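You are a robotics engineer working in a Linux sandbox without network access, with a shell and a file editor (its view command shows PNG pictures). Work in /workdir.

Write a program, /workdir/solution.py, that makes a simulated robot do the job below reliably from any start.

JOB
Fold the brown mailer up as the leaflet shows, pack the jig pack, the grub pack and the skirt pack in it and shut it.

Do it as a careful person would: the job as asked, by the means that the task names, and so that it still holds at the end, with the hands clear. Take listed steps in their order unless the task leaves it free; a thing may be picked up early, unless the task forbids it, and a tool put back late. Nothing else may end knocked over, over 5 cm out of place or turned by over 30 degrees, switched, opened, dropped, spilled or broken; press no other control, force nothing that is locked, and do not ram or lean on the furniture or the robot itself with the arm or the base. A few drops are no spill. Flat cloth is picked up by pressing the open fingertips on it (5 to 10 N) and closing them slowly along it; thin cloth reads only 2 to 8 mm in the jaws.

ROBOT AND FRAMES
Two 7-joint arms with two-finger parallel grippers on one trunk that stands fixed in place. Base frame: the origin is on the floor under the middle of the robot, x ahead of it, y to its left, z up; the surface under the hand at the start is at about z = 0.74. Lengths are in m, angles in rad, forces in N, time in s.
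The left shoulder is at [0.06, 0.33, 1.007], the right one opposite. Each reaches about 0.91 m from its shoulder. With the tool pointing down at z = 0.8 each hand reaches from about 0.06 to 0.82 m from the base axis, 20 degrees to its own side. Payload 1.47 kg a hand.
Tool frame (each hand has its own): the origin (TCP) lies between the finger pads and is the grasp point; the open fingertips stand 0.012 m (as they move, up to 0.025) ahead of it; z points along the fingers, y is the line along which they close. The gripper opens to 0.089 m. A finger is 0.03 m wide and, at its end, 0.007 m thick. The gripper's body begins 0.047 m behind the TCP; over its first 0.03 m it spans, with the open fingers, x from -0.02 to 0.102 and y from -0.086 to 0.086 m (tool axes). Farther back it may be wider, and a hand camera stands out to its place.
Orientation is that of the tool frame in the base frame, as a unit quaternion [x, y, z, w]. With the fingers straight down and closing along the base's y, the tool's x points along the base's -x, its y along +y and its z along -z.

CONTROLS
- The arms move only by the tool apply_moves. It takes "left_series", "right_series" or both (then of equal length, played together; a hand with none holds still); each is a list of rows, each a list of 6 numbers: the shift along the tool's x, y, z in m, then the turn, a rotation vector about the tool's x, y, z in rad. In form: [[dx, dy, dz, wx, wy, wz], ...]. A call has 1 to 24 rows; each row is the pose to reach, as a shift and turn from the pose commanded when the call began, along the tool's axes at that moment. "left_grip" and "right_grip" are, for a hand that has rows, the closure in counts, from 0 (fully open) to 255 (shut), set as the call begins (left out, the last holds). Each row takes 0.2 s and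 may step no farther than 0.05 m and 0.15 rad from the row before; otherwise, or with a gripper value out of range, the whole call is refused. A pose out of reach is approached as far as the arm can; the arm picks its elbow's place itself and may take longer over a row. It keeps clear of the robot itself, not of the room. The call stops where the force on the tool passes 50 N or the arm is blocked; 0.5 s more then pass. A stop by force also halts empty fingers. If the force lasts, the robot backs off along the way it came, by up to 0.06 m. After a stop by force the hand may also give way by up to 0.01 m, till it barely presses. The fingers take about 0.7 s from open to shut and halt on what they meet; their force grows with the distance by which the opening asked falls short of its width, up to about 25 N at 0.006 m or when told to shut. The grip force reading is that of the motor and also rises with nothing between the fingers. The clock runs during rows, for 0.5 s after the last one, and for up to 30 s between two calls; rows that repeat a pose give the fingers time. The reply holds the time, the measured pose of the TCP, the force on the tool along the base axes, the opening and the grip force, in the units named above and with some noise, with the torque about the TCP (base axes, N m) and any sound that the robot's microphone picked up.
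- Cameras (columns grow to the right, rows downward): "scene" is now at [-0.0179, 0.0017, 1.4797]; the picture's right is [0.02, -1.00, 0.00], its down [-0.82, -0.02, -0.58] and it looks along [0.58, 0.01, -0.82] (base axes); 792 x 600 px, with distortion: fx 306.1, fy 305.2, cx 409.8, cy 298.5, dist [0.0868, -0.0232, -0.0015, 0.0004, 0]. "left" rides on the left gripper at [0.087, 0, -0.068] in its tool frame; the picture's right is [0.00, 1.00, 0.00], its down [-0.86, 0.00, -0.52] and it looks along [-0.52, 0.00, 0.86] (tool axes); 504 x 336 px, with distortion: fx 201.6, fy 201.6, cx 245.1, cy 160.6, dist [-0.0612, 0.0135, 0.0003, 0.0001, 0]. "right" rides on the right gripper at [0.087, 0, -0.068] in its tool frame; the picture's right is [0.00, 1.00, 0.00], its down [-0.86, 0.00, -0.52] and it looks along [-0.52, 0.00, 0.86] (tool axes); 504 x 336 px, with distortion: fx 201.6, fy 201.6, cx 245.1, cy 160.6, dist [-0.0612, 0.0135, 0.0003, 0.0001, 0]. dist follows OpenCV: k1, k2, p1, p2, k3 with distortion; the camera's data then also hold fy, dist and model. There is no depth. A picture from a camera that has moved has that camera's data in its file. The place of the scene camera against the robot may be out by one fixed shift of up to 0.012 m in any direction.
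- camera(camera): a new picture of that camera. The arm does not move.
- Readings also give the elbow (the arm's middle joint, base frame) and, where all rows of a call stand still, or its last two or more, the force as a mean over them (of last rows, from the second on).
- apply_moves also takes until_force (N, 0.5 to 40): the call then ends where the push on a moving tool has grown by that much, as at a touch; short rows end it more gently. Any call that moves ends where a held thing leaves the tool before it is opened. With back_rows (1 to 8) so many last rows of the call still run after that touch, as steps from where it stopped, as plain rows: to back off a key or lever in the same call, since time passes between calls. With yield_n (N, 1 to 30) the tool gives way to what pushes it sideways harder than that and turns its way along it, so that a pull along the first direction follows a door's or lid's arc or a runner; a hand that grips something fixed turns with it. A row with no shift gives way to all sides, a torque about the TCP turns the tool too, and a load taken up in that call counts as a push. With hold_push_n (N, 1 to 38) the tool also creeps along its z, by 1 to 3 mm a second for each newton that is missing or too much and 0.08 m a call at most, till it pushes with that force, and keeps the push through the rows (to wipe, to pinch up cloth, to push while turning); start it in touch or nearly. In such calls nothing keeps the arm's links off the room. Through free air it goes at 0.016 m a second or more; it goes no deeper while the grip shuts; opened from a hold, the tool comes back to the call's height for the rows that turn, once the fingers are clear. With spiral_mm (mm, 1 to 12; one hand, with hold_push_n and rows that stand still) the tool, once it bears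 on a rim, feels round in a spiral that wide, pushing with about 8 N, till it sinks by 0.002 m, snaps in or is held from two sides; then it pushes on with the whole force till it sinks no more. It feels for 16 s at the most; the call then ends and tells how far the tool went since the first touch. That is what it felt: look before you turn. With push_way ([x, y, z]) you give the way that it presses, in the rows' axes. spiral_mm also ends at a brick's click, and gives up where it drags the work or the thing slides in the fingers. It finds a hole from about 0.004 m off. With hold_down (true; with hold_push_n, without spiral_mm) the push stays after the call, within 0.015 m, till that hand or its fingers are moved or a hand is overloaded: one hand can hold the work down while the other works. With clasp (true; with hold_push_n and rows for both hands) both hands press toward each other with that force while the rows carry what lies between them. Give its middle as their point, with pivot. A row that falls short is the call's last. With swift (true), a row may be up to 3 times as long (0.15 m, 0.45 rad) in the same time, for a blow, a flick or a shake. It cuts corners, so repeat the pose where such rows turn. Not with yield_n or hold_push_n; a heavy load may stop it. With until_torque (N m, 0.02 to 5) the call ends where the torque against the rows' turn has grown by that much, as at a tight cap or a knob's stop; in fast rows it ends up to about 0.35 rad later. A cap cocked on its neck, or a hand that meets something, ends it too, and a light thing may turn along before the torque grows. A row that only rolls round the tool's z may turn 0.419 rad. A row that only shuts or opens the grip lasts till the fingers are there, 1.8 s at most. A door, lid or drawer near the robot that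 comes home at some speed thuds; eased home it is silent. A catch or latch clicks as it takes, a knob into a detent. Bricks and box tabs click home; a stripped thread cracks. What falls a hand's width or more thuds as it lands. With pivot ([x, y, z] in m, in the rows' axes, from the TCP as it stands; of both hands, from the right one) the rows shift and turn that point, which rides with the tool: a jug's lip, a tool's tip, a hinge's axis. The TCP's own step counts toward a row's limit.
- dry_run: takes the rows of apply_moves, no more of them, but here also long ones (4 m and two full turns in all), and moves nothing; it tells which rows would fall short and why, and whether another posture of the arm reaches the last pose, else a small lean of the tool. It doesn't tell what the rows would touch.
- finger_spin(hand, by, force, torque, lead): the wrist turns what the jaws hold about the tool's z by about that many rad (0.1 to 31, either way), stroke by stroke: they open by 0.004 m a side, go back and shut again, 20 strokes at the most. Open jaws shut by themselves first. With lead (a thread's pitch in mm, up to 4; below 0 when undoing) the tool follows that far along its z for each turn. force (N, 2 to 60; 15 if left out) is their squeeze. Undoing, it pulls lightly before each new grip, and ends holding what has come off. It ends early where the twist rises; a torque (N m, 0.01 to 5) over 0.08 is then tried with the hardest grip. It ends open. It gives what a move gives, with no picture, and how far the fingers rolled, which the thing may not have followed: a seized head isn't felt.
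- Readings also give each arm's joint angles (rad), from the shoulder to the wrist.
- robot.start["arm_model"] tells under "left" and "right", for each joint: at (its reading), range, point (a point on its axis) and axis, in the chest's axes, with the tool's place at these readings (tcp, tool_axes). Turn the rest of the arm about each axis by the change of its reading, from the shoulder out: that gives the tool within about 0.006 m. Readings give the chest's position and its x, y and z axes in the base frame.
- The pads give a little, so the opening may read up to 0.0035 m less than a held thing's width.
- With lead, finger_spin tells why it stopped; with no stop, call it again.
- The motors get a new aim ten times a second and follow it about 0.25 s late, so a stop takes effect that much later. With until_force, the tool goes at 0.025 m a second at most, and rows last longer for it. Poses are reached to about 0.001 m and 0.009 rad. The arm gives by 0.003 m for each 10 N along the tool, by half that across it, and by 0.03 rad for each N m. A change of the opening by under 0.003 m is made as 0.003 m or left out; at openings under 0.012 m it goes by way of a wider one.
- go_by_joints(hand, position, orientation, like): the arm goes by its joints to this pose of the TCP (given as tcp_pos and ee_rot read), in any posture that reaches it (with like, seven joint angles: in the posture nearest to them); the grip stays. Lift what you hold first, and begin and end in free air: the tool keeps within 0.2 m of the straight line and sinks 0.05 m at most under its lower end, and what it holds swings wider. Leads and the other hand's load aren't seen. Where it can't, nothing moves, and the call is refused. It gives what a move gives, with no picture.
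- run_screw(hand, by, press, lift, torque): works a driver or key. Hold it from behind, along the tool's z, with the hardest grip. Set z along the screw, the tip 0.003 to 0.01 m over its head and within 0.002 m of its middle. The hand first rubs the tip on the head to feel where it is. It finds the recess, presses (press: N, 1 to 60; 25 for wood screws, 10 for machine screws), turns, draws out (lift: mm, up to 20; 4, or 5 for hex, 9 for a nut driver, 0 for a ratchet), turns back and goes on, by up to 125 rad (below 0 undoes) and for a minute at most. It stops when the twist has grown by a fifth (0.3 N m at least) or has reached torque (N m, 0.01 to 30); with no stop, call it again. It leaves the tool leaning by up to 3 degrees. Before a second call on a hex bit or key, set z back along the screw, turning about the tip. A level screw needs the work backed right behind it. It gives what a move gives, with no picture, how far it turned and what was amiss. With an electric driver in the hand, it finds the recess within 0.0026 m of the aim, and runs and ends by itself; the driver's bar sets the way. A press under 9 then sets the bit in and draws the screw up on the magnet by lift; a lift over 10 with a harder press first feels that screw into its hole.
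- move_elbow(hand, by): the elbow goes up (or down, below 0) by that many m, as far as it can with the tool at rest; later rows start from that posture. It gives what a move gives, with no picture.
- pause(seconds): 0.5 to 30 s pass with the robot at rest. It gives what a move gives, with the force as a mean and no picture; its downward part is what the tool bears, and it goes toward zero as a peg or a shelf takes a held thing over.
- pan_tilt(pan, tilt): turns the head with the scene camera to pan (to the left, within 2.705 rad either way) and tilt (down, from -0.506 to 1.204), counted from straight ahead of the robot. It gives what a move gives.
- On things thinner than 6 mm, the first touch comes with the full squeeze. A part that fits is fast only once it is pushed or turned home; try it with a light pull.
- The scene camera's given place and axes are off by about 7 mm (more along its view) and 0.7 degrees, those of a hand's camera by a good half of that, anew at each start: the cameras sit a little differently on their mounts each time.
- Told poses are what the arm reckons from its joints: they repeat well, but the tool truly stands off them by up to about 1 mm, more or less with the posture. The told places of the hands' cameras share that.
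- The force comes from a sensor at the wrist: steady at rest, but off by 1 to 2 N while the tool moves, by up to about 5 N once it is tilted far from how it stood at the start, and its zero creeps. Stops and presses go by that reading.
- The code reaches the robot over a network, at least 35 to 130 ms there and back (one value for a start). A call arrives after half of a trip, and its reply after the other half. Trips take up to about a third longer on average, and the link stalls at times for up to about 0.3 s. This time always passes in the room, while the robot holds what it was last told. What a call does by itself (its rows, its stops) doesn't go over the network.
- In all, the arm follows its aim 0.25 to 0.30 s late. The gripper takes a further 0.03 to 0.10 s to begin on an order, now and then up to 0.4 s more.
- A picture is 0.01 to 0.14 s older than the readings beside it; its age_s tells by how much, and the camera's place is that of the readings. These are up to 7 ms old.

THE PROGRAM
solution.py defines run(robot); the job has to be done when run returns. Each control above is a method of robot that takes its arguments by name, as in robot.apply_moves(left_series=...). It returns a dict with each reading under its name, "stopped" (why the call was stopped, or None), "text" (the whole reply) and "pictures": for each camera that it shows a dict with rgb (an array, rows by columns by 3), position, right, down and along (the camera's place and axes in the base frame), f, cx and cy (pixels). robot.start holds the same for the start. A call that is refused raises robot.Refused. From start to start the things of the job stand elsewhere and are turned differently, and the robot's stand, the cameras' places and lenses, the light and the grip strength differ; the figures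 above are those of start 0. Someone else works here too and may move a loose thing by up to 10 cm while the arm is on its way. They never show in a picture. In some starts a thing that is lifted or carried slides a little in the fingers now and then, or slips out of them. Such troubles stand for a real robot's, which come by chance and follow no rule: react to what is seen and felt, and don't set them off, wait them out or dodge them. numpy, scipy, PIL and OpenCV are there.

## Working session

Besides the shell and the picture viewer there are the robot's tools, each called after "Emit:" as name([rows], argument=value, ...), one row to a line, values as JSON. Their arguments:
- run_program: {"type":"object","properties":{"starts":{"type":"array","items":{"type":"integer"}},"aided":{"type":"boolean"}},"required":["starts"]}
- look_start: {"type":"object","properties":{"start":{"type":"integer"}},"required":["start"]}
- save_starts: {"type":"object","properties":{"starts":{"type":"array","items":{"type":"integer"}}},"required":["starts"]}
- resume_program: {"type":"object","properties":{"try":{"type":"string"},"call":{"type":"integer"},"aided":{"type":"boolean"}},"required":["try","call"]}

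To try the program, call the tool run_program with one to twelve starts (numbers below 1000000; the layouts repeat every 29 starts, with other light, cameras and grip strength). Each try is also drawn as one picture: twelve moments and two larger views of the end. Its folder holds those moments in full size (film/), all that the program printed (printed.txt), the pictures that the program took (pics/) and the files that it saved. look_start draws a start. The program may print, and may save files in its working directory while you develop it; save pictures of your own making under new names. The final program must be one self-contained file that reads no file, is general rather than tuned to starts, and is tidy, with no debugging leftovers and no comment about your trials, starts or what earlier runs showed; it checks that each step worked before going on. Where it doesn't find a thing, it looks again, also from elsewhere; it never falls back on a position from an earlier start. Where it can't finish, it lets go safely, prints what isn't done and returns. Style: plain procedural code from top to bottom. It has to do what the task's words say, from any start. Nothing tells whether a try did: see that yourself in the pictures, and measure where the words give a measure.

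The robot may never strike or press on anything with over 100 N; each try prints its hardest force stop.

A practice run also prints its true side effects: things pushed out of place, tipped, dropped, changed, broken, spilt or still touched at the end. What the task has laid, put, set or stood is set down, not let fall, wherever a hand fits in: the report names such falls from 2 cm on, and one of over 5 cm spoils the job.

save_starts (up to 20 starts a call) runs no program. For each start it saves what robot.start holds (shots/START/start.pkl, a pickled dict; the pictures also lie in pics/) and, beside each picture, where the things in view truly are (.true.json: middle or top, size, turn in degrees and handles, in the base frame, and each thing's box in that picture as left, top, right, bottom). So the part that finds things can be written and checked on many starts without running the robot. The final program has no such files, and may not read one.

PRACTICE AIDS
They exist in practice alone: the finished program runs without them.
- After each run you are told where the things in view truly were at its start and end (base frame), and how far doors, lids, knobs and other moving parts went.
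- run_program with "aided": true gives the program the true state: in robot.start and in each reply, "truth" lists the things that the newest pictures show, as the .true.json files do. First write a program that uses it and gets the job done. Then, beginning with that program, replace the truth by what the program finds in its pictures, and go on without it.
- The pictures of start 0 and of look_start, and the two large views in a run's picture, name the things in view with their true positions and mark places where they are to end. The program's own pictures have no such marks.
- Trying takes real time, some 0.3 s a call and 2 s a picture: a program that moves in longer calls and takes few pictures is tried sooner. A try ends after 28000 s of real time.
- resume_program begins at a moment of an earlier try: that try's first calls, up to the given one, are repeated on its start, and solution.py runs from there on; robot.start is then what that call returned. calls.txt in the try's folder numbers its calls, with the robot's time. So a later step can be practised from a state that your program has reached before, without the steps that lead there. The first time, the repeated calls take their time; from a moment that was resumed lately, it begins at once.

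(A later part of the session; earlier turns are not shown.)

Emit:
run_program(starts=[82,83,84,85,86,87,89,101], aided=true)

```text
start 82: the program ran to its end; ended at 903 s after 590 calls; force stops 0; side effects: order jigs was dropped, not set down; jig pack was let fall 14 cm into its place; picture: runs/066_start82/film.png
truly, at the start (base frame, m): brown mailer middle [0.548, 0.26, 0.741], turned -89.0 degrees; jig pack middle [0.602, -0.17, 0.76], turned -126.0 degrees; brown mailer inside top [0.552, 0.26, 0.743], turned -89.0 degrees; grub pack middle [0.67, -0.213, 0.76], turned -122.0 degrees; skirt pack middle [0.737, -0.256, 0.76], turned -119.0 degrees; order board middle [0.67, -0.213, 0.746], turned -122.0 degrees; brown mailer front wall middle [0.445, 0.259, 0.741], turned to 0.0 degrees (shut 90.0, open 0.0); brown mailer right front ear middle [0.448, 0.124, 0.741], turned to -0.0 degrees (shut 90.0, open 0.0); brown mailer right inner wall middle [0.551, 0.036, 0.741], turned to 0.0 degrees (shut 90.0, open 0.0); brown mailer left front ear middle [0.445, 0.394, 0.741], turned to -0.0 degrees (shut 90.0, open 0.0); brown mailer right outer wall middle [0.55, 0.115, 0.741], turned to 0.0 degrees (shut 90.0, open 0.0); brown mailer right wall top middle [0.55, 0.075, 0.741], turned to 0.0 degrees (shut 90.0, open 0.0); brown mailer left outer wall middle [0.546, 0.405, 0.741], turned to 0.0 degrees (shut 90.0, open 0.0); brown mailer back wall middle [0.651, 0.261, 0.741], turned to -0.0 degrees (shut 90.0, open 0.0); brown mailer left wall top middle [0.546, 0.445, 0.741], turned to 0.0 degrees (shut 90.0, open 0.0); brown mailer right back ear middle [0.651, 0.126, 0.741], turned to 0.0 degrees (shut 90.0, open 0.0)
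truly, at the end (base frame, m): brown mailer right wall top middle [0.469, 0.045, 0.815], turned to 82.4 degrees (shut 90.0, open 0.0); brown mailer left wall top middle [0.478, 0.255, 0.815], turned to 84.5 degrees (shut 90.0, open 0.0); brown mailer right lid wing middle [0.47, 0.053, 0.785], turned to 89.2 degrees (shut 90.0, open 0.0); brown mailer right outer wall middle [0.469, 0.042, 0.778], turned to 89.7 degrees (shut 90.0, open 0.0); brown mailer right inner wall middle [0.47, 0.049, 0.779], turned to 96.9 degrees (shut 90.0, open 0.0); brown mailer left lid wing middle [0.478, 0.248, 0.785], turned to 89.2 degrees (shut 90.0, open 0.0); brown mailer left outer wall middle [0.478, 0.259, 0.778], turned to 89.7 degrees (shut 90.0, open 0.0); brown mailer left inner wall middle [0.478, 0.252, 0.779], turned to 94.9 degrees (shut 90.0, open 0.0); brown mailer lid middle [0.474, 0.15, 0.812], turned to 90.9 degrees (shut 90.0, open 0.0); brown mailer back wall middle [0.539, 0.148, 0.778], turned to 91.0 degrees (shut 90.0, open 0.0); brown mailer front wall middle [0.407, 0.153, 0.778], turned to 89.5 degrees (shut 90.0, open 0.0); order board middle [0.67, -0.213, 0.746], turned -122.0 degrees
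truly, parts that move: brown mailer front wall turns from 90 (shut) to 0 (open) degrees: 0 at the start, 0 to 142.3 on the way, 89.5 at the end; brown mailer right front ear turns from 90 (shut) to 0 (open) degrees: -0 at the start, -15 to 162.6 on the way, 89.6 at the end; brown mailer right inner wall turns from 90 (shut) to 0 (open) degrees: 0 at the start, -0.2 to 112.3 on the way, 96.9 at the end; brown mailer left front ear turns from 90 (shut) to 0 (open) degrees: -0 at the start, -15 to 164.3 on the way, 89.6 at the end; brown mailer right outer wall turns from 90 (shut) to 0 (open) degrees: 0 at the start, -2.2 to 90.3 on the way, 89.7 at the end; brown mailer right wall top turns from 90 (shut) to 0 (open) degrees: 0 at the start, -0.4 to 98.9 on the way, 82.4 at the end; brown mailer left outer wall turns from 90 (shut) to 0 (open) degrees: 0 at the start, 0 to 90.1 on the way, 89.7 at the end; brown mailer back wall turns from 90 (shut) to 0 (open) degrees: -0 at the start, -0 to 141.5 on the way, 91 at the end
Trying again to pack the jig pack: no pack is between the fingers
Trying again to pack the jig pack: a pack lay in the way of the tuck flap
The mailer is folded, packed and shut.

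start 83: the program ran to its end; ended at 949 s after 596 calls; force stops 0; side effects: order grubs was dropped, not set down; grub pack was let fall 13 cm into its place; picture: runs/066_start83/film.png
truly, at the start (base frame, m): brown mailer middle [0.476, 0.12, 0.741], turned -90.0 degrees; jig pack middle [0.503, -0.393, 0.76], turned -5.0 degrees; brown mailer inside top [0.48, 0.12, 0.743], turned -90.0 degrees; grub pack middle [0.506, -0.313, 0.76], turned -2.0 degrees; skirt pack middle [0.509, -0.233, 0.76], turned 1.0 degrees; brown mailer front wall middle [0.373, 0.12, 0.741], turned to 0.0 degrees (shut 90.0, open 0.0); order board middle [0.506, -0.313, 0.746], turned -2.0 degrees; brown mailer right outer wall middle [0.476, -0.025, 0.741], turned to 0.0 degrees (shut 90.0, open 0.0); brown mailer back wall middle [0.579, 0.12, 0.741], turned to -0.0 degrees (shut 90.0, open 0.0); brown mailer right front ear middle [0.374, -0.015, 0.741], turned to -0.0 degrees (shut 90.0, open 0.0); brown mailer left outer wall middle [0.476, 0.265, 0.741], turned to 0.0 degrees (shut 90.0, open 0.0); brown mailer right wall top middle [0.476, -0.065, 0.741], turned to 0.0 degrees (shut 90.0, open 0.0); brown mailer right back ear middle [0.578, -0.015, 0.741], turned to 0.0 degrees (shut 90.0, open 0.0); brown mailer left front ear middle [0.374, 0.255, 0.741], turned to -0.0 degrees (shut 90.0, open 0.0); brown mailer left back ear middle [0.578, 0.255, 0.741], turned to 0.0 degrees (shut 90.0, open 0.0); brown mailer right inner wall middle [0.476, -0.104, 0.741], turned to 0.0 degrees (shut 90.0, open 0.0)
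truly, at the end (base frame, m): brown mailer right wall top middle [0.468, 0.047, 0.815], turned to 83.6 degrees (shut 90.0, open 0.0); brown mailer left wall top middle [0.474, 0.257, 0.815], turned to 84.1 degrees (shut 90.0, open 0.0); brown mailer right lid wing middle [0.469, 0.055, 0.785], turned to 89.2 degrees (shut 90.0, open 0.0); brown mailer right outer wall middle [0.468, 0.044, 0.778], turned to 89.7 degrees (shut 90.0, open 0.0); brown mailer right inner wall middle [0.468, 0.051, 0.779], turned to 95.8 degrees (shut 90.0, open 0.0); brown mailer left lid wing middle [0.475, 0.249, 0.785], turned to 89.2 degrees (shut 90.0, open 0.0); brown mailer left outer wall middle [0.475, 0.261, 0.778], turned to 89.7 degrees (shut 90.0, open 0.0); brown mailer left inner wall middle [0.474, 0.253, 0.779], turned to 95.3 degrees (shut 90.0, open 0.0); brown mailer lid middle [0.471, 0.152, 0.812], turned to 90.9 degrees (shut 90.0, open 0.0); brown mailer back wall middle [0.537, 0.15, 0.778], turned to 91.0 degrees (shut 90.0, open 0.0); brown mailer front wall middle [0.404, 0.154, 0.778], turned to 89.5 degrees (shut 90.0, open 0.0); order board middle [0.506, -0.313, 0.746], turned -2.0 degrees; blue t-shirt middle [0.704, 0.637, 0.77], its own corners (two of the hem, then the upper outer ends) [[0.738, 0.75, 0.743], [0.646, 0.642, 0.742], [0.661, 0.628, 0.754], [0.779, 0.676, 0.741]], the middle of its top edge [0.675, 0.574, 0.745], 19% lying open
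truly, parts that move: brown mailer front wall turns from 90 (shut) to 0 (open) degrees: 0 at the start, 0 to 141.8 on the way, 89.5 at the end; brown mailer right outer wall turns from 90 (shut) to 0 (open) degrees: 0 at the start, -2.2 to 90.3 on the way, 89.7 at the end; brown mailer back wall turns from 90 (shut) to 0 (open) degrees: -0 at the start, -0 to 139.6 on the way, 91 at the end; brown mailer right front ear turns from 90 (shut) to 0 (open) degrees: -0 at the start, -14 to 164.6 on the way, 89.6 at the end; brown mailer left outer wall turns from 90 (shut) to 0 (open) degrees: 0 at the start, 0 to 90 on the way, 89.7 at the end; brown mailer right wall top turns from 90 (shut) to 0 (open) degrees: 0 at the start, -0.4 to 98.3 on the way, 83.6 at the end; brown mailer right back ear turns from 90 (shut) to 0 (open) degrees: 0 at the start, -7.5 to 155.4 on the way, 89.6 at the end; brown mailer left front ear turns from 90 (shut) to 0 (open) degrees: -0 at the start, -14 to 163.9 on the way, 89.6 at the end
Trying again to pack the grub pack: no pack is between the fingers
Trying again to pack the grub pack: a pack lay in the way of the tuck flap
The mailer is folded, packed and shut.

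start 84: the program ran to its end; ended at 884 s after 574 calls; force stops 0; side effects: order skirts was dropped, not set down; skirt pack was let fall 14 cm into its place; picture: runs/066_start84/film.png
truly, at the start (base frame, m): brown mailer middle [0.452, 0.214, 0.741], turned -100.0 degrees; jig pack middle [0.322, -0.249, 0.76], turned -89.0 degrees; brown mailer inside top [0.456, 0.213, 0.743], turned -100.0 degrees; grub pack middle [0.402, -0.243, 0.76], turned -86.0 degrees; skirt pack middle [0.481, -0.238, 0.76], turned -83.0 degrees; brown mailer back wall middle [0.554, 0.196, 0.741], turned to -0.0 degrees (shut 90.0, open 0.0); brown mailer front wall middle [0.351, 0.232, 0.741], turned to 0.0 degrees (shut 90.0, open 0.0); brown mailer right back ear middle [0.528, 0.063, 0.741], turned to 0.0 degrees (shut 90.0, open 0.0); brown mailer left back ear middle [0.576, 0.329, 0.741], turned to 0.0 degrees (shut 90.0, open 0.0); brown mailer right outer wall middle [0.426, 0.071, 0.741], turned to 0.0 degrees (shut 90.0, open 0.0); brown mailer left outer wall middle [0.478, 0.357, 0.741], turned to 0.0 degrees (shut 90.0, open 0.0); brown mailer lid middle [0.653, 0.178, 0.741], turned to 0.0 degrees (shut 90.0, open 0.0); brown mailer right wall top middle [0.419, 0.032, 0.741], turned to 0.0 degrees (shut 90.0, open 0.0); brown mailer left wall top middle [0.485, 0.396, 0.741], turned to 0.0 degrees (shut 90.0, open 0.0); brown mailer right front ear middle [0.328, 0.099, 0.741], turned to -0.0 degrees (shut 90.0, open 0.0); brown mailer left front ear middle [0.376, 0.365, 0.741], turned to -0.0 degrees (shut 90.0, open 0.0)
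truly, at the end (base frame, m): brown mailer right wall top middle [0.467, 0.044, 0.815], turned to 83.1 degrees (shut 90.0, open 0.0); brown mailer left wall top middle [0.475, 0.254, 0.815], turned to 84.8 degrees (shut 90.0, open 0.0); brown mailer right lid wing middle [0.468, 0.052, 0.785], turned to 89.2 degrees (shut 90.0, open 0.0); brown mailer right outer wall middle [0.467, 0.041, 0.778], turned to 89.7 degrees (shut 90.0, open 0.0); brown mailer right inner wall middle [0.467, 0.048, 0.779], turned to 96.3 degrees (shut 90.0, open 0.0); brown mailer left lid wing middle [0.475, 0.246, 0.785], turned to 89.2 degrees (shut 90.0, open 0.0); brown mailer left outer wall middle [0.475, 0.257, 0.778], turned to 89.7 degrees (shut 90.0, open 0.0); brown mailer left inner wall middle [0.475, 0.25, 0.779], turned to 94.6 degrees (shut 90.0, open 0.0); brown mailer lid middle [0.471, 0.149, 0.812], turned to 90.9 degrees (shut 90.0, open 0.0); brown mailer back wall middle [0.537, 0.146, 0.778], turned to 91.0 degrees (shut 90.0, open 0.0); brown mailer tuck flap middle [0.413, 0.151, 0.778], turned to 99.5 degrees (shut 90.0, open 0.0); brown mailer front wall middle [0.404, 0.151, 0.778], turned to 89.5 degrees (shut 90.0, open 0.0); order board middle [0.402, -0.243, 0.746], turned -86.0 degrees; blue t-shirt middle [0.654, 0.687, 0.77], its own corners (two of the hem, then the upper outer ends) [[0.688, 0.8, 0.743], [0.596, 0.692, 0.742], [0.611, 0.678, 0.754], [0.729, 0.726, 0.741]], the middle of its top edge [0.625, 0.624, 0.745], 19% lying open
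truly, parts that move: brown mailer back wall turns from 90 (shut) to 0 (open) degrees: -0 at the start, -0.2 to 143.3 on the way, 91 at the end; brown mailer front wall turns from 90 (shut) to 0 (open) degrees: 0 at the start, 0 to 142.9 on the way, 89.5 at the end; brown mailer right back ear turns from 90 (shut) to 0 (open) degrees: 0 at the start, -15.9 to 154.6 on the way, 89.6 at the end; brown mailer left back ear turns from 90 (shut) to 0 (open) degrees: 0 at the start, -15.9 to 155.1 on the way, 89.6 at the end; brown mailer right outer wall turns from 90 (shut) to 0 (open) degrees: 0 at the start, -1.9 to 90.3 on the way, 89.7 at the end; brown mailer left outer wall turns from 90 (shut) to 0 (open) degrees: 0 at the start, 0 to 90.1 on the way, 89.7 at the end; brown mailer lid turns from 90 (shut) to 0 (open) degrees: 0 at the start, -1.3 to 91.5 on the way, 90.9 at the end; brown mailer right wall top turns from 90 (shut) to 0 (open) degrees: 0 at the start, -0.3 to 98.9 on the way, 83.1 at the end
Trying again to pack the skirt pack: no pack is between the fingers
Trying again to pack the skirt pack: a pack lay in the way of the tuck flap
The mailer is folded, packed and shut.

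start 85: the program ran to its end; ended at 1008 s after 665 calls; force stops 0; side effects: none; picture: runs/066_start85/film.png
truly, at the start (base frame, m): brown mailer middle [0.536, 0.184, 0.741], turned -133.0 degrees; jig pack middle [0.536, -0.258, 0.76], turned 67.0 degrees; brown mailer inside top [0.539, 0.181, 0.743], turned -133.0 degrees; grub pack middle [0.46, -0.232, 0.76], turned 71.0 degrees; skirt pack middle [0.385, -0.205, 0.76], turned 74.0 degrees; order board middle [0.46, -0.232, 0.746], turned 71.0 degrees; brown mailer right front ear middle [0.369, 0.156, 0.741], turned to -0.0 degrees (shut 90.0, open 0.0); brown mailer front wall middle [0.461, 0.255, 0.741], turned to 0.0 degrees (shut 90.0, open 0.0); brown mailer right outer wall middle [0.436, 0.079, 0.741], turned to 0.0 degrees (shut 90.0, open 0.0); brown mailer right wall top middle [0.409, 0.05, 0.741], turned to 0.0 degrees (shut 90.0, open 0.0); brown mailer right inner wall middle [0.382, 0.022, 0.741], turned to 0.0 degrees (shut 90.0, open 0.0); brown mailer right back ear middle [0.517, 0.016, 0.741], turned to 0.0 degrees (shut 90.0, open 0.0); brown mailer right lid wing middle [0.599, -0.047, 0.741], turned to 0.0 degrees (shut 90.0, open 0.0); brown mailer left front ear middle [0.555, 0.352, 0.741], turned to -0.0 degrees (shut 90.0, open 0.0); brown mailer back wall middle [0.611, 0.113, 0.741], turned to -0.0 degrees (shut 90.0, open 0.0); brown mailer left outer wall middle [0.636, 0.289, 0.741], turned to 0.0 degrees (shut 90.0, open 0.0)
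truly, at the end (base frame, m): brown mailer right wall top middle [0.467, 0.046, 0.815], turned to 83.8 degrees (shut 90.0, open 0.0); brown mailer left wall top middle [0.482, 0.256, 0.815], turned to 83.7 degrees (shut 90.0, open 0.0); brown mailer right lid wing middle [0.468, 0.054, 0.784], turned to 89.2 degrees (shut 90.0, open 0.0); brown mailer right outer wall middle [0.467, 0.043, 0.778], turned to 89.7 degrees (shut 90.0, open 0.0); brown mailer right inner wall middle [0.467, 0.05, 0.779], turned to 95.6 degrees (shut 90.0, open 0.0); brown mailer left lid wing middle [0.482, 0.248, 0.784], turned to 89.2 degrees (shut 90.0, open 0.0); brown mailer left outer wall middle [0.482, 0.26, 0.778], turned to 89.7 degrees (shut 90.0, open 0.0); brown mailer left inner wall middle [0.482, 0.252, 0.779], turned to 95.7 degrees (shut 90.0, open 0.0); brown mailer lid middle [0.475, 0.151, 0.812], turned to 91.4 degrees (shut 90.0, open 0.0); brown mailer back wall middle [0.54, 0.147, 0.778], turned to 91.0 degrees (shut 90.0, open 0.0); brown mailer front wall middle [0.408, 0.156, 0.778], turned to 89.5 degrees (shut 90.0, open 0.0); order board middle [0.46, -0.232, 0.746], turned 71.0 degrees
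truly, parts that move: brown mailer right front ear turns from 90 (shut) to 0 (open) degrees: -0 at the start, -16.1 to 163.7 on the way, 89.6 at the end; brown mailer front wall turns from 90 (shut) to 0 (open) degrees: 0 at the start, 0 to 142.4 on the way, 89.5 at the end; brown mailer right outer wall turns from 90 (shut) to 0 (open) degrees: 0 at the start, -2.3 to 90.3 on the way, 89.7 at the end; brown mailer right wall top turns from 90 (shut) to 0 (open) degrees: 0 at the start, -0.3 to 98.8 on the way, 83.8 at the end; brown mailer right inner wall turns from 90 (shut) to 0 (open) degrees: 0 at the start, -0.1 to 109.3 on the way, 95.6 at the end; brown mailer right back ear turns from 90 (shut) to 0 (open) degrees: 0 at the start, -15.7 to 156 on the way, 89.6 at the end; brown mailer right lid wing turns from 90 (shut) to 0 (open) degrees: 0 at the start, 0 to 94.7 on the way, 89.2 at the end; brown mailer left front ear turns from 90 (shut) to 0 (open) degrees: -0 at the start, -16.1 to 161.8 on the way, 89.6 at the end
Trying again to pack the jig pack: the jig pack was held off its middle
Trying again to pack the grub pack: the grub pack was held off its middle
The mailer is folded, packed and shut.

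start 86: the program ran to its end; ended at 829 s after 562 calls; force stops 0; side effects: order jigs was dropped, not set down; jig pack was let fall 14 cm into its place; picture: runs/066_start86/film.png
truly, at the start (base frame, m): brown mailer middle [0.502, 0.177, 0.741], turned -127.0 degrees; jig pack middle [0.643, -0.239, 0.76], turned 55.0 degrees; brown mailer inside top [0.505, 0.175, 0.743], turned -127.0 degrees; grub pack middle [0.575, -0.197, 0.76], turned 58.0 degrees; skirt pack middle [0.506, -0.156, 0.76], turned 62.0 degrees; brown mailer right outer wall middle [0.414, 0.062, 0.741], turned to 0.0 degrees (shut 90.0, open 0.0); order board middle [0.575, -0.197, 0.746], turned 58.0 degrees; brown mailer front wall middle [0.42, 0.239, 0.741], turned to 0.0 degrees (shut 90.0, open 0.0); brown mailer right front ear middle [0.339, 0.131, 0.741], turned to -0.0 degrees (shut 90.0, open 0.0); brown mailer right wall top middle [0.39, 0.03, 0.741], turned to 0.0 degrees (shut 90.0, open 0.0); brown mailer back wall middle [0.584, 0.115, 0.741], turned to -0.0 degrees (shut 90.0, open 0.0); brown mailer right back ear middle [0.501, 0.008, 0.741], turned to 0.0 degrees (shut 90.0, open 0.0); brown mailer right inner wall middle [0.366, -0.001, 0.741], turned to 0.0 degrees (shut 90.0, open 0.0); brown mailer left outer wall middle [0.59, 0.293, 0.741], turned to 0.0 degrees (shut 90.0, open 0.0); brown mailer left front ear middle [0.503, 0.346, 0.741], turned to -0.0 degrees (shut 90.0, open 0.0); brown mailer right lid wing middle [0.59, -0.046, 0.741], turned to 0.0 degrees (shut 90.0, open 0.0)
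truly, at the end (base frame, m): brown mailer right wall top middle [0.471, 0.048, 0.815], turned to 82.1 degrees (shut 90.0, open 0.0); brown mailer left wall top middle [0.481, 0.258, 0.815], turned to 84.4 degrees (shut 90.0, open 0.0); brown mailer right lid wing middle [0.472, 0.056, 0.785], turned to 89.2 degrees (shut 90.0, open 0.0); brown mailer right outer wall middle [0.471, 0.045, 0.778], turned to 89.7 degrees (shut 90.0, open 0.0); brown mailer right inner wall middle [0.471, 0.052, 0.779], turned to 97.2 degrees (shut 90.0, open 0.0); brown mailer left lid wing middle [0.481, 0.25, 0.785], turned to 89.2 degrees (shut 90.0, open 0.0); brown mailer left outer wall middle [0.481, 0.261, 0.778], turned to 89.7 degrees (shut 90.0, open 0.0); brown mailer left inner wall middle [0.481, 0.254, 0.779], turned to 95.0 degrees (shut 90.0, open 0.0); brown mailer lid middle [0.476, 0.153, 0.812], turned to 90.9 degrees (shut 90.0, open 0.0); brown mailer back wall middle [0.542, 0.15, 0.778], turned to 91.0 degrees (shut 90.0, open 0.0); brown mailer front wall middle [0.409, 0.156, 0.778], turned to 89.5 degrees (shut 90.0, open 0.0); order board middle [0.589, -0.204, 0.746], turned 54.0 degrees
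truly, parts that move: brown mailer right outer wall turns from 90 (shut) to 0 (open) degrees: 0 at the start, -2.2 to 90.3 on the way, 89.7 at the end; brown mailer front wall turns from 90 (shut) to 0 (open) degrees: 0 at the start, 0 to 142.5 on the way, 89.5 at the end; brown mailer right front ear turns from 90 (shut) to 0 (open) degrees: -0 at the start, -16.4 to 162.4 on the way, 89.6 at the end; brown mailer right wall top turns from 90 (shut) to 0 (open) degrees: 0 at the start, -0.4 to 99.2 on the way, 82.1 at the end; brown mailer back wall turns from 90 (shut) to 0 (open) degrees: -0 at the start, -0.7 to 139.3 on the way, 91 at the end; brown mailer right back ear turns from 90 (shut) to 0 (open) degrees: 0 at the start, -6.9 to 156.4 on the way, 89.6 at the end; brown mailer right inner wall turns from 90 (shut) to 0 (open) degrees: 0 at the start, -0.2 to 108.8 on the way, 97.2 at the end; brown mailer left outer wall turns from 90 (shut) to 0 (open) degrees: 0 at the start, 0 to 90 on the way, 89.7 at the end
Trying again to pack the jig pack: no pack is between the fingers
The mailer is folded, packed and shut.

start 87: the program ran to its end; ended at 895 s after 581 calls; force stops 0; side effects: order grubs was dropped, not set down; grub pack was let fall 14 cm into its place; picture: runs/066_start87/film.png
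truly, at the start (base frame, m): brown mailer middle [0.48, 0.195, 0.741], turned -107.0 degrees; jig pack middle [0.478, -0.304, 0.76], turned -36.0 degrees; brown mailer inside top [0.484, 0.194, 0.743], turned -107.0 degrees; grub pack middle [0.521, -0.237, 0.76], turned -33.0 degrees; skirt pack middle [0.565, -0.17, 0.76], turned -30.0 degrees; order board middle [0.521, -0.237, 0.746], turned -33.0 degrees; brown mailer right outer wall middle [0.438, 0.056, 0.741], turned to 0.0 degrees (shut 90.0, open 0.0); brown mailer front wall middle [0.382, 0.225, 0.741], turned to 0.0 degrees (shut 90.0, open 0.0); brown mailer right inner wall middle [0.414, -0.019, 0.741], turned to 0.0 degrees (shut 90.0, open 0.0); brown mailer right front ear middle [0.343, 0.096, 0.741], turned to -0.0 degrees (shut 90.0, open 0.0); brown mailer right wall top middle [0.426, 0.018, 0.741], turned to 0.0 degrees (shut 90.0, open 0.0); brown mailer back wall middle [0.579, 0.165, 0.741], turned to -0.0 degrees (shut 90.0, open 0.0); brown mailer right back ear middle [0.538, 0.036, 0.741], turned to 0.0 degrees (shut 90.0, open 0.0); brown mailer right lid wing middle [0.64, 0.016, 0.741], turned to 0.0 degrees (shut 90.0, open 0.0); brown mailer left outer wall middle [0.522, 0.334, 0.741], turned to 0.0 degrees (shut 90.0, open 0.0); brown mailer left front ear middle [0.422, 0.354, 0.741], turned to -0.0 degrees (shut 90.0, open 0.0)
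truly, at the end (base frame, m): brown mailer right wall top middle [0.468, 0.048, 0.815], turned to 83.4 degrees (shut 90.0, open 0.0); brown mailer left wall top middle [0.479, 0.258, 0.815], turned to 84.7 degrees (shut 90.0, open 0.0); brown mailer right lid wing middle [0.469, 0.056, 0.785], turned to 89.2 degrees (shut 90.0, open 0.0); brown mailer right outer wall middle [0.468, 0.045, 0.778], turned to 89.7 degrees (shut 90.0, open 0.0); brown mailer right inner wall middle [0.468, 0.052, 0.779], turned to 96.0 degrees (shut 90.0, open 0.0); brown mailer left lid wing middle [0.479, 0.25, 0.785], turned to 89.2 degrees (shut 90.0, open 0.0); brown mailer left outer wall middle [0.479, 0.261, 0.778], turned to 89.7 degrees (shut 90.0, open 0.0); brown mailer left inner wall middle [0.479, 0.254, 0.779], turned to 94.7 degrees (shut 90.0, open 0.0); brown mailer lid middle [0.474, 0.153, 0.812], turned to 90.9 degrees (shut 90.0, open 0.0); brown mailer back wall middle [0.539, 0.149, 0.778], turned to 91.0 degrees (shut 90.0, open 0.0); brown mailer front wall middle [0.407, 0.156, 0.778], turned to 89.5 degrees (shut 90.0, open 0.0); order board middle [0.521, -0.237, 0.746], turned -33.0 degrees
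truly, parts that move: brown mailer right outer wall turns from 90 (shut) to 0 (open) degrees: 0 at the start, -2.1 to 90.3 on the way, 89.7 at the end; brown mailer front wall turns from 90 (shut) to 0 (open) degrees: 0 at the start, 0 to 143.1 on the way, 89.5 at the end; brown mailer right inner wall turns from 90 (shut) to 0 (open) degrees: 0 at the start, -0.3 to 109.1 on the way, 96 at the end; brown mailer right front ear turns from 90 (shut) to 0 (open) degrees: -0 at the start, -17.8 to 164.1 on the way, 89.6 at the end; brown mailer right wall top turns from 90 (shut) to 0 (open) degrees: 0 at the start, -0.5 to 98.8 on the way, 83.4 at the end; brown mailer back wall turns from 90 (shut) to 0 (open) degrees: -0 at the start, -0 to 142.6 on the way, 91 at the end; brown mailer right back ear turns from 90 (shut) to 0 (open) degrees: 0 at the start, -13.7 to 155.1 on the way, 89.6 at the end; brown mailer right lid wing turns from 90 (shut) to 0 (open) degrees: 0 at the start, 0 to 94.2 on the way, 89.2 at the end
Trying again to pack the grub pack: no pack is between the fingers
Trying again to pack the grub pack: a pack lay in the way of the tuck flap
The mailer is folded, packed and shut.

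start 89: the program ran to its end; ended at 1019 s after 666 calls; force stops 0; side effects: order jigs was dropped, not set down; order skirts was dropped, not set down; jig pack was let fall 11 cm into its place; skirt pack was let fall 11 cm into its place; picture: runs/066_start89/film.png
truly, at the start (base frame, m): brown mailer middle [0.571, 0.018, 0.741], turned -54.0 degrees; jig pack middle [0.603, -0.318, 0.76], turned 94.0 degrees; brown mailer inside top [0.574, 0.02, 0.743], turned -54.0 degrees; grub pack middle [0.523, -0.327, 0.76], turned 97.0 degrees; skirt pack middle [0.444, -0.337, 0.76], turned 100.0 degrees; order board middle [0.523, -0.327, 0.746], turned 97.0 degrees; brown mailer left front ear middle [0.409, 0.067, 0.741], turned to -0.0 degrees (shut 90.0, open 0.0); brown mailer left outer wall middle [0.486, 0.135, 0.741], turned to 0.0 degrees (shut 90.0, open 0.0); brown mailer left wall top middle [0.462, 0.168, 0.741], turned to 0.0 degrees (shut 90.0, open 0.0); brown mailer front wall middle [0.488, -0.042, 0.741], turned to 0.0 degrees (shut 90.0, open 0.0); brown mailer left inner wall middle [0.439, 0.199, 0.741], turned to 0.0 degrees (shut 90.0, open 0.0); brown mailer right front ear middle [0.568, -0.151, 0.741], turned to -0.0 degrees (shut 90.0, open 0.0); brown mailer left back ear middle [0.574, 0.187, 0.741], turned to 0.0 degrees (shut 90.0, open 0.0); brown mailer right inner wall middle [0.703, -0.163, 0.741], turned to 0.0 degrees (shut 90.0, open 0.0); brown mailer right wall top middle [0.68, -0.132, 0.741], turned to 0.0 degrees (shut 90.0, open 0.0); brown mailer back wall middle [0.654, 0.079, 0.741], turned to -0.0 degrees (shut 90.0, open 0.0)
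truly, at the end (base frame, m): brown mailer right wall top middle [0.467, 0.044, 0.815], turned to 82.5 degrees (shut 90.0, open 0.0); brown mailer left wall top middle [0.476, 0.254, 0.815], turned to 84.8 degrees (shut 90.0, open 0.0); brown mailer right lid wing middle [0.468, 0.051, 0.784], turned to 89.2 degrees (shut 90.0, open 0.0); brown mailer right outer wall middle [0.467, 0.04, 0.778], turned to 89.7 degrees (shut 90.0, open 0.0); brown mailer right inner wall middle [0.467, 0.047, 0.779], turned to 96.9 degrees (shut 90.0, open 0.0); brown mailer left lid wing middle [0.476, 0.246, 0.784], turned to 89.2 degrees (shut 90.0, open 0.0); brown mailer left outer wall middle [0.476, 0.257, 0.778], turned to 89.7 degrees (shut 90.0, open 0.0); brown mailer left inner wall middle [0.476, 0.25, 0.779], turned to 94.6 degrees (shut 90.0, open 0.0); brown mailer lid middle [0.472, 0.149, 0.812], turned to 91.4 degrees (shut 90.0, open 0.0); brown mailer back wall middle [0.537, 0.146, 0.778], turned to 91.0 degrees (shut 90.0, open 0.0); brown mailer front wall middle [0.405, 0.151, 0.778], turned to 89.5 degrees (shut 90.0, open 0.0); order board middle [0.523, -0.327, 0.746], turned 97.0 degrees; blue t-shirt middle [0.754, 0.587, 0.77], its own corners (two of the hem, then the upper outer ends) [[0.788, 0.7, 0.743], [0.696, 0.592, 0.742], [0.711, 0.578, 0.754], [0.829, 0.626, 0.741]], the middle of its top edge [0.725, 0.524, 0.745], 19% lying open
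truly, parts that move: brown mailer left front ear turns from 90 (shut) to 0 (open) degrees: -0 at the start, -13.8 to 164 on the way, 89.6 at the end; brown mailer left outer wall turns from 90 (shut) to 0 (open) degrees: 0 at the start, 0 to 90.2 on the way, 89.7 at the end; brown mailer left wall top turns from 90 (shut) to 0 (open) degrees: 0 at the start, -0.1 to 98.9 on the way, 84.8 at the end; brown mailer front wall turns from 90 (shut) to 0 (open) degrees: 0 at the start, 0 to 141.7 on the way, 89.5 at the end; brown mailer left inner wall turns from 90 (shut) to 0 (open) degrees: 0 at the start, 0 to 109.1 on the way, 94.6 at the end; brown mailer right front ear turns from 90 (shut) to 0 (open) degrees: -0 at the start, -13.8 to 165.4 on the way, 89.6 at the end; brown mailer left back ear turns from 90 (shut) to 0 (open) degrees: 0 at the start, -2 to 153.6 on the way, 89.6 at the end; brown mailer right inner wall turns from 90 (shut) to 0 (open) degrees: 0 at the start, -0.3 to 109.4 on the way, 96.9 at the end
Trying again to pack the jig pack: no pack is between the fingers
Trying again to pack the jig pack: a pack lay in the way of the tuck flap
Trying again to pack the skirt pack: no pack is between the fingers
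Trying again to pack the skirt pack: a pack lay in the way of the tuck flap
The mailer is folded, packed and shut.

start 101: the program ran to its end; ended at 900 s after 627 calls; force stops 0; side effects: none; picture: runs/066_start101/film.png
truly, at the start (base frame, m): brown mailer middle [0.602, 0.224, 0.741], turned -144.0 degrees; jig pack middle [0.506, -0.274, 0.76], turned -84.0 degrees; brown mailer inside top [0.604, 0.221, 0.743], turned -144.0 degrees; grub pack middle [0.585, -0.261, 0.76], turned -81.0 degrees; skirt pack middle [0.664, -0.248, 0.76], turned -77.0 degrees; brown mailer right front ear middle [0.433, 0.228, 0.741], turned to -0.0 degrees (shut 90.0, open 0.0); brown mailer right outer wall middle [0.484, 0.14, 0.741], turned to 0.0 degrees (shut 90.0, open 0.0); brown mailer right wall top middle [0.451, 0.117, 0.741], turned to 0.0 degrees (shut 90.0, open 0.0); brown mailer right inner wall middle [0.42, 0.094, 0.741], turned to 0.0 degrees (shut 90.0, open 0.0); brown mailer front wall middle [0.542, 0.308, 0.741], turned to 0.0 degrees (shut 90.0, open 0.0); brown mailer right back ear middle [0.551, 0.063, 0.741], turned to 0.0 degrees (shut 90.0, open 0.0); brown mailer back wall middle [0.662, 0.14, 0.741], turned to -0.0 degrees (shut 90.0, open 0.0); brown mailer left front ear middle [0.653, 0.385, 0.741], turned to -0.0 degrees (shut 90.0, open 0.0); brown mailer right lid wing middle [0.62, -0.015, 0.741], turned to 0.0 degrees (shut 90.0, open 0.0); brown mailer left outer wall middle [0.72, 0.308, 0.741], turned to 0.0 degrees (shut 90.0, open 0.0); order board middle [0.585, -0.261, 0.746], turned -81.0 degrees
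truly, at the end (base frame, m): brown mailer middle [0.459, 0.149, 0.741], turned -90.0 degrees; jig pack middle [0.467, 0.207, 0.751], turned 0.0 degrees; brown mailer inside top [0.463, 0.149, 0.743], turned -90.0 degrees; grub pack middle [0.466, 0.09, 0.751], turned 0.0 degrees; skirt pack middle [0.753, -0.324, 0.748], turned -78.0 degrees; brown mailer right lid wing middle [0.525, 0.024, 0.88], turned to 1.0 degrees (shut 90.0, open 0.0); brown mailer left lid wing middle [0.526, 0.273, 0.88], turned to 0.1 degrees (shut 90.0, open 0.0); brown mailer tuck flap middle [0.526, 0.149, 0.977], turned to 0.0 degrees (shut 90.0, open 0.0); brown mailer right wall top middle [0.459, 0.043, 0.815], turned to 81.3 degrees (shut 90.0, open 0.0); brown mailer lid middle [0.526, 0.149, 0.879], turned to 0.1 degrees (shut 90.0, open 0.0); brown mailer left wall top middle [0.459, 0.254, 0.815], turned to 83.5 degrees (shut 90.0, open 0.0); brown mailer right outer wall middle [0.459, 0.04, 0.778], turned to 89.7 degrees (shut 90.0, open 0.0); brown mailer right inner wall middle [0.459, 0.047, 0.78], turned to 98.1 degrees (shut 90.0, open 0.0); brown mailer left outer wall middle [0.459, 0.257, 0.778], turned to 89.7 degrees (shut 90.0, open 0.0); brown mailer left inner wall middle [0.459, 0.25, 0.779], turned to 95.9 degrees (shut 90.0, open 0.0); brown mailer back wall middle [0.525, 0.149, 0.778], turned to 89.8 degrees (shut 90.0, open 0.0)
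truly, parts that move: brown mailer right front ear turns from 90 (shut) to 0 (open) degrees: -0 at the start, -18 to 164.8 on the way, 89.6 at the end; brown mailer right outer wall turns from 90 (shut) to 0 (open) degrees: 0 at the start, -2.1 to 90.2 on the way, 89.7 at the end; brown mailer right wall top turns from 90 (shut) to 0 (open) degrees: 0 at the start, -0.6 to 98 on the way, 81.3 at the end; brown mailer right inner wall turns from 90 (shut) to 0 (open) degrees: 0 at the start, -0.4 to 109.5 on the way, 98.1 at the end; brown mailer front wall turns from 90 (shut) to 0 (open) degrees: 0 at the start, 0 to 143.1 on the way, 90.1 at the end; brown mailer right back ear turns from 90 (shut) to 0 (open) degrees: 0 at the start, -0.4 to 153.8 on the way, 89.6 at the end; brown mailer back wall turns from 90 (shut) to 0 (open) degrees: -0 at the start, -0.3 to 134.4 on the way, 89.8 at the end; brown mailer left front ear turns from 90 (shut) to 0 (open) degrees: -0 at the start, -18 to 163 on the way, 89.6 at the end
Trying again to pack the skirt pack: no pack is between the fingers
Trying again to pack the skirt pack: the fingers did not get round the skirt pack
Trying again to pack the skirt pack: the fingers did not get round the skirt pack
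Trying again to pack the skirt pack: the fingers did not get round the skirt pack
Trying again to pack the skirt pack: the fingers did not get round the skirt pack
```

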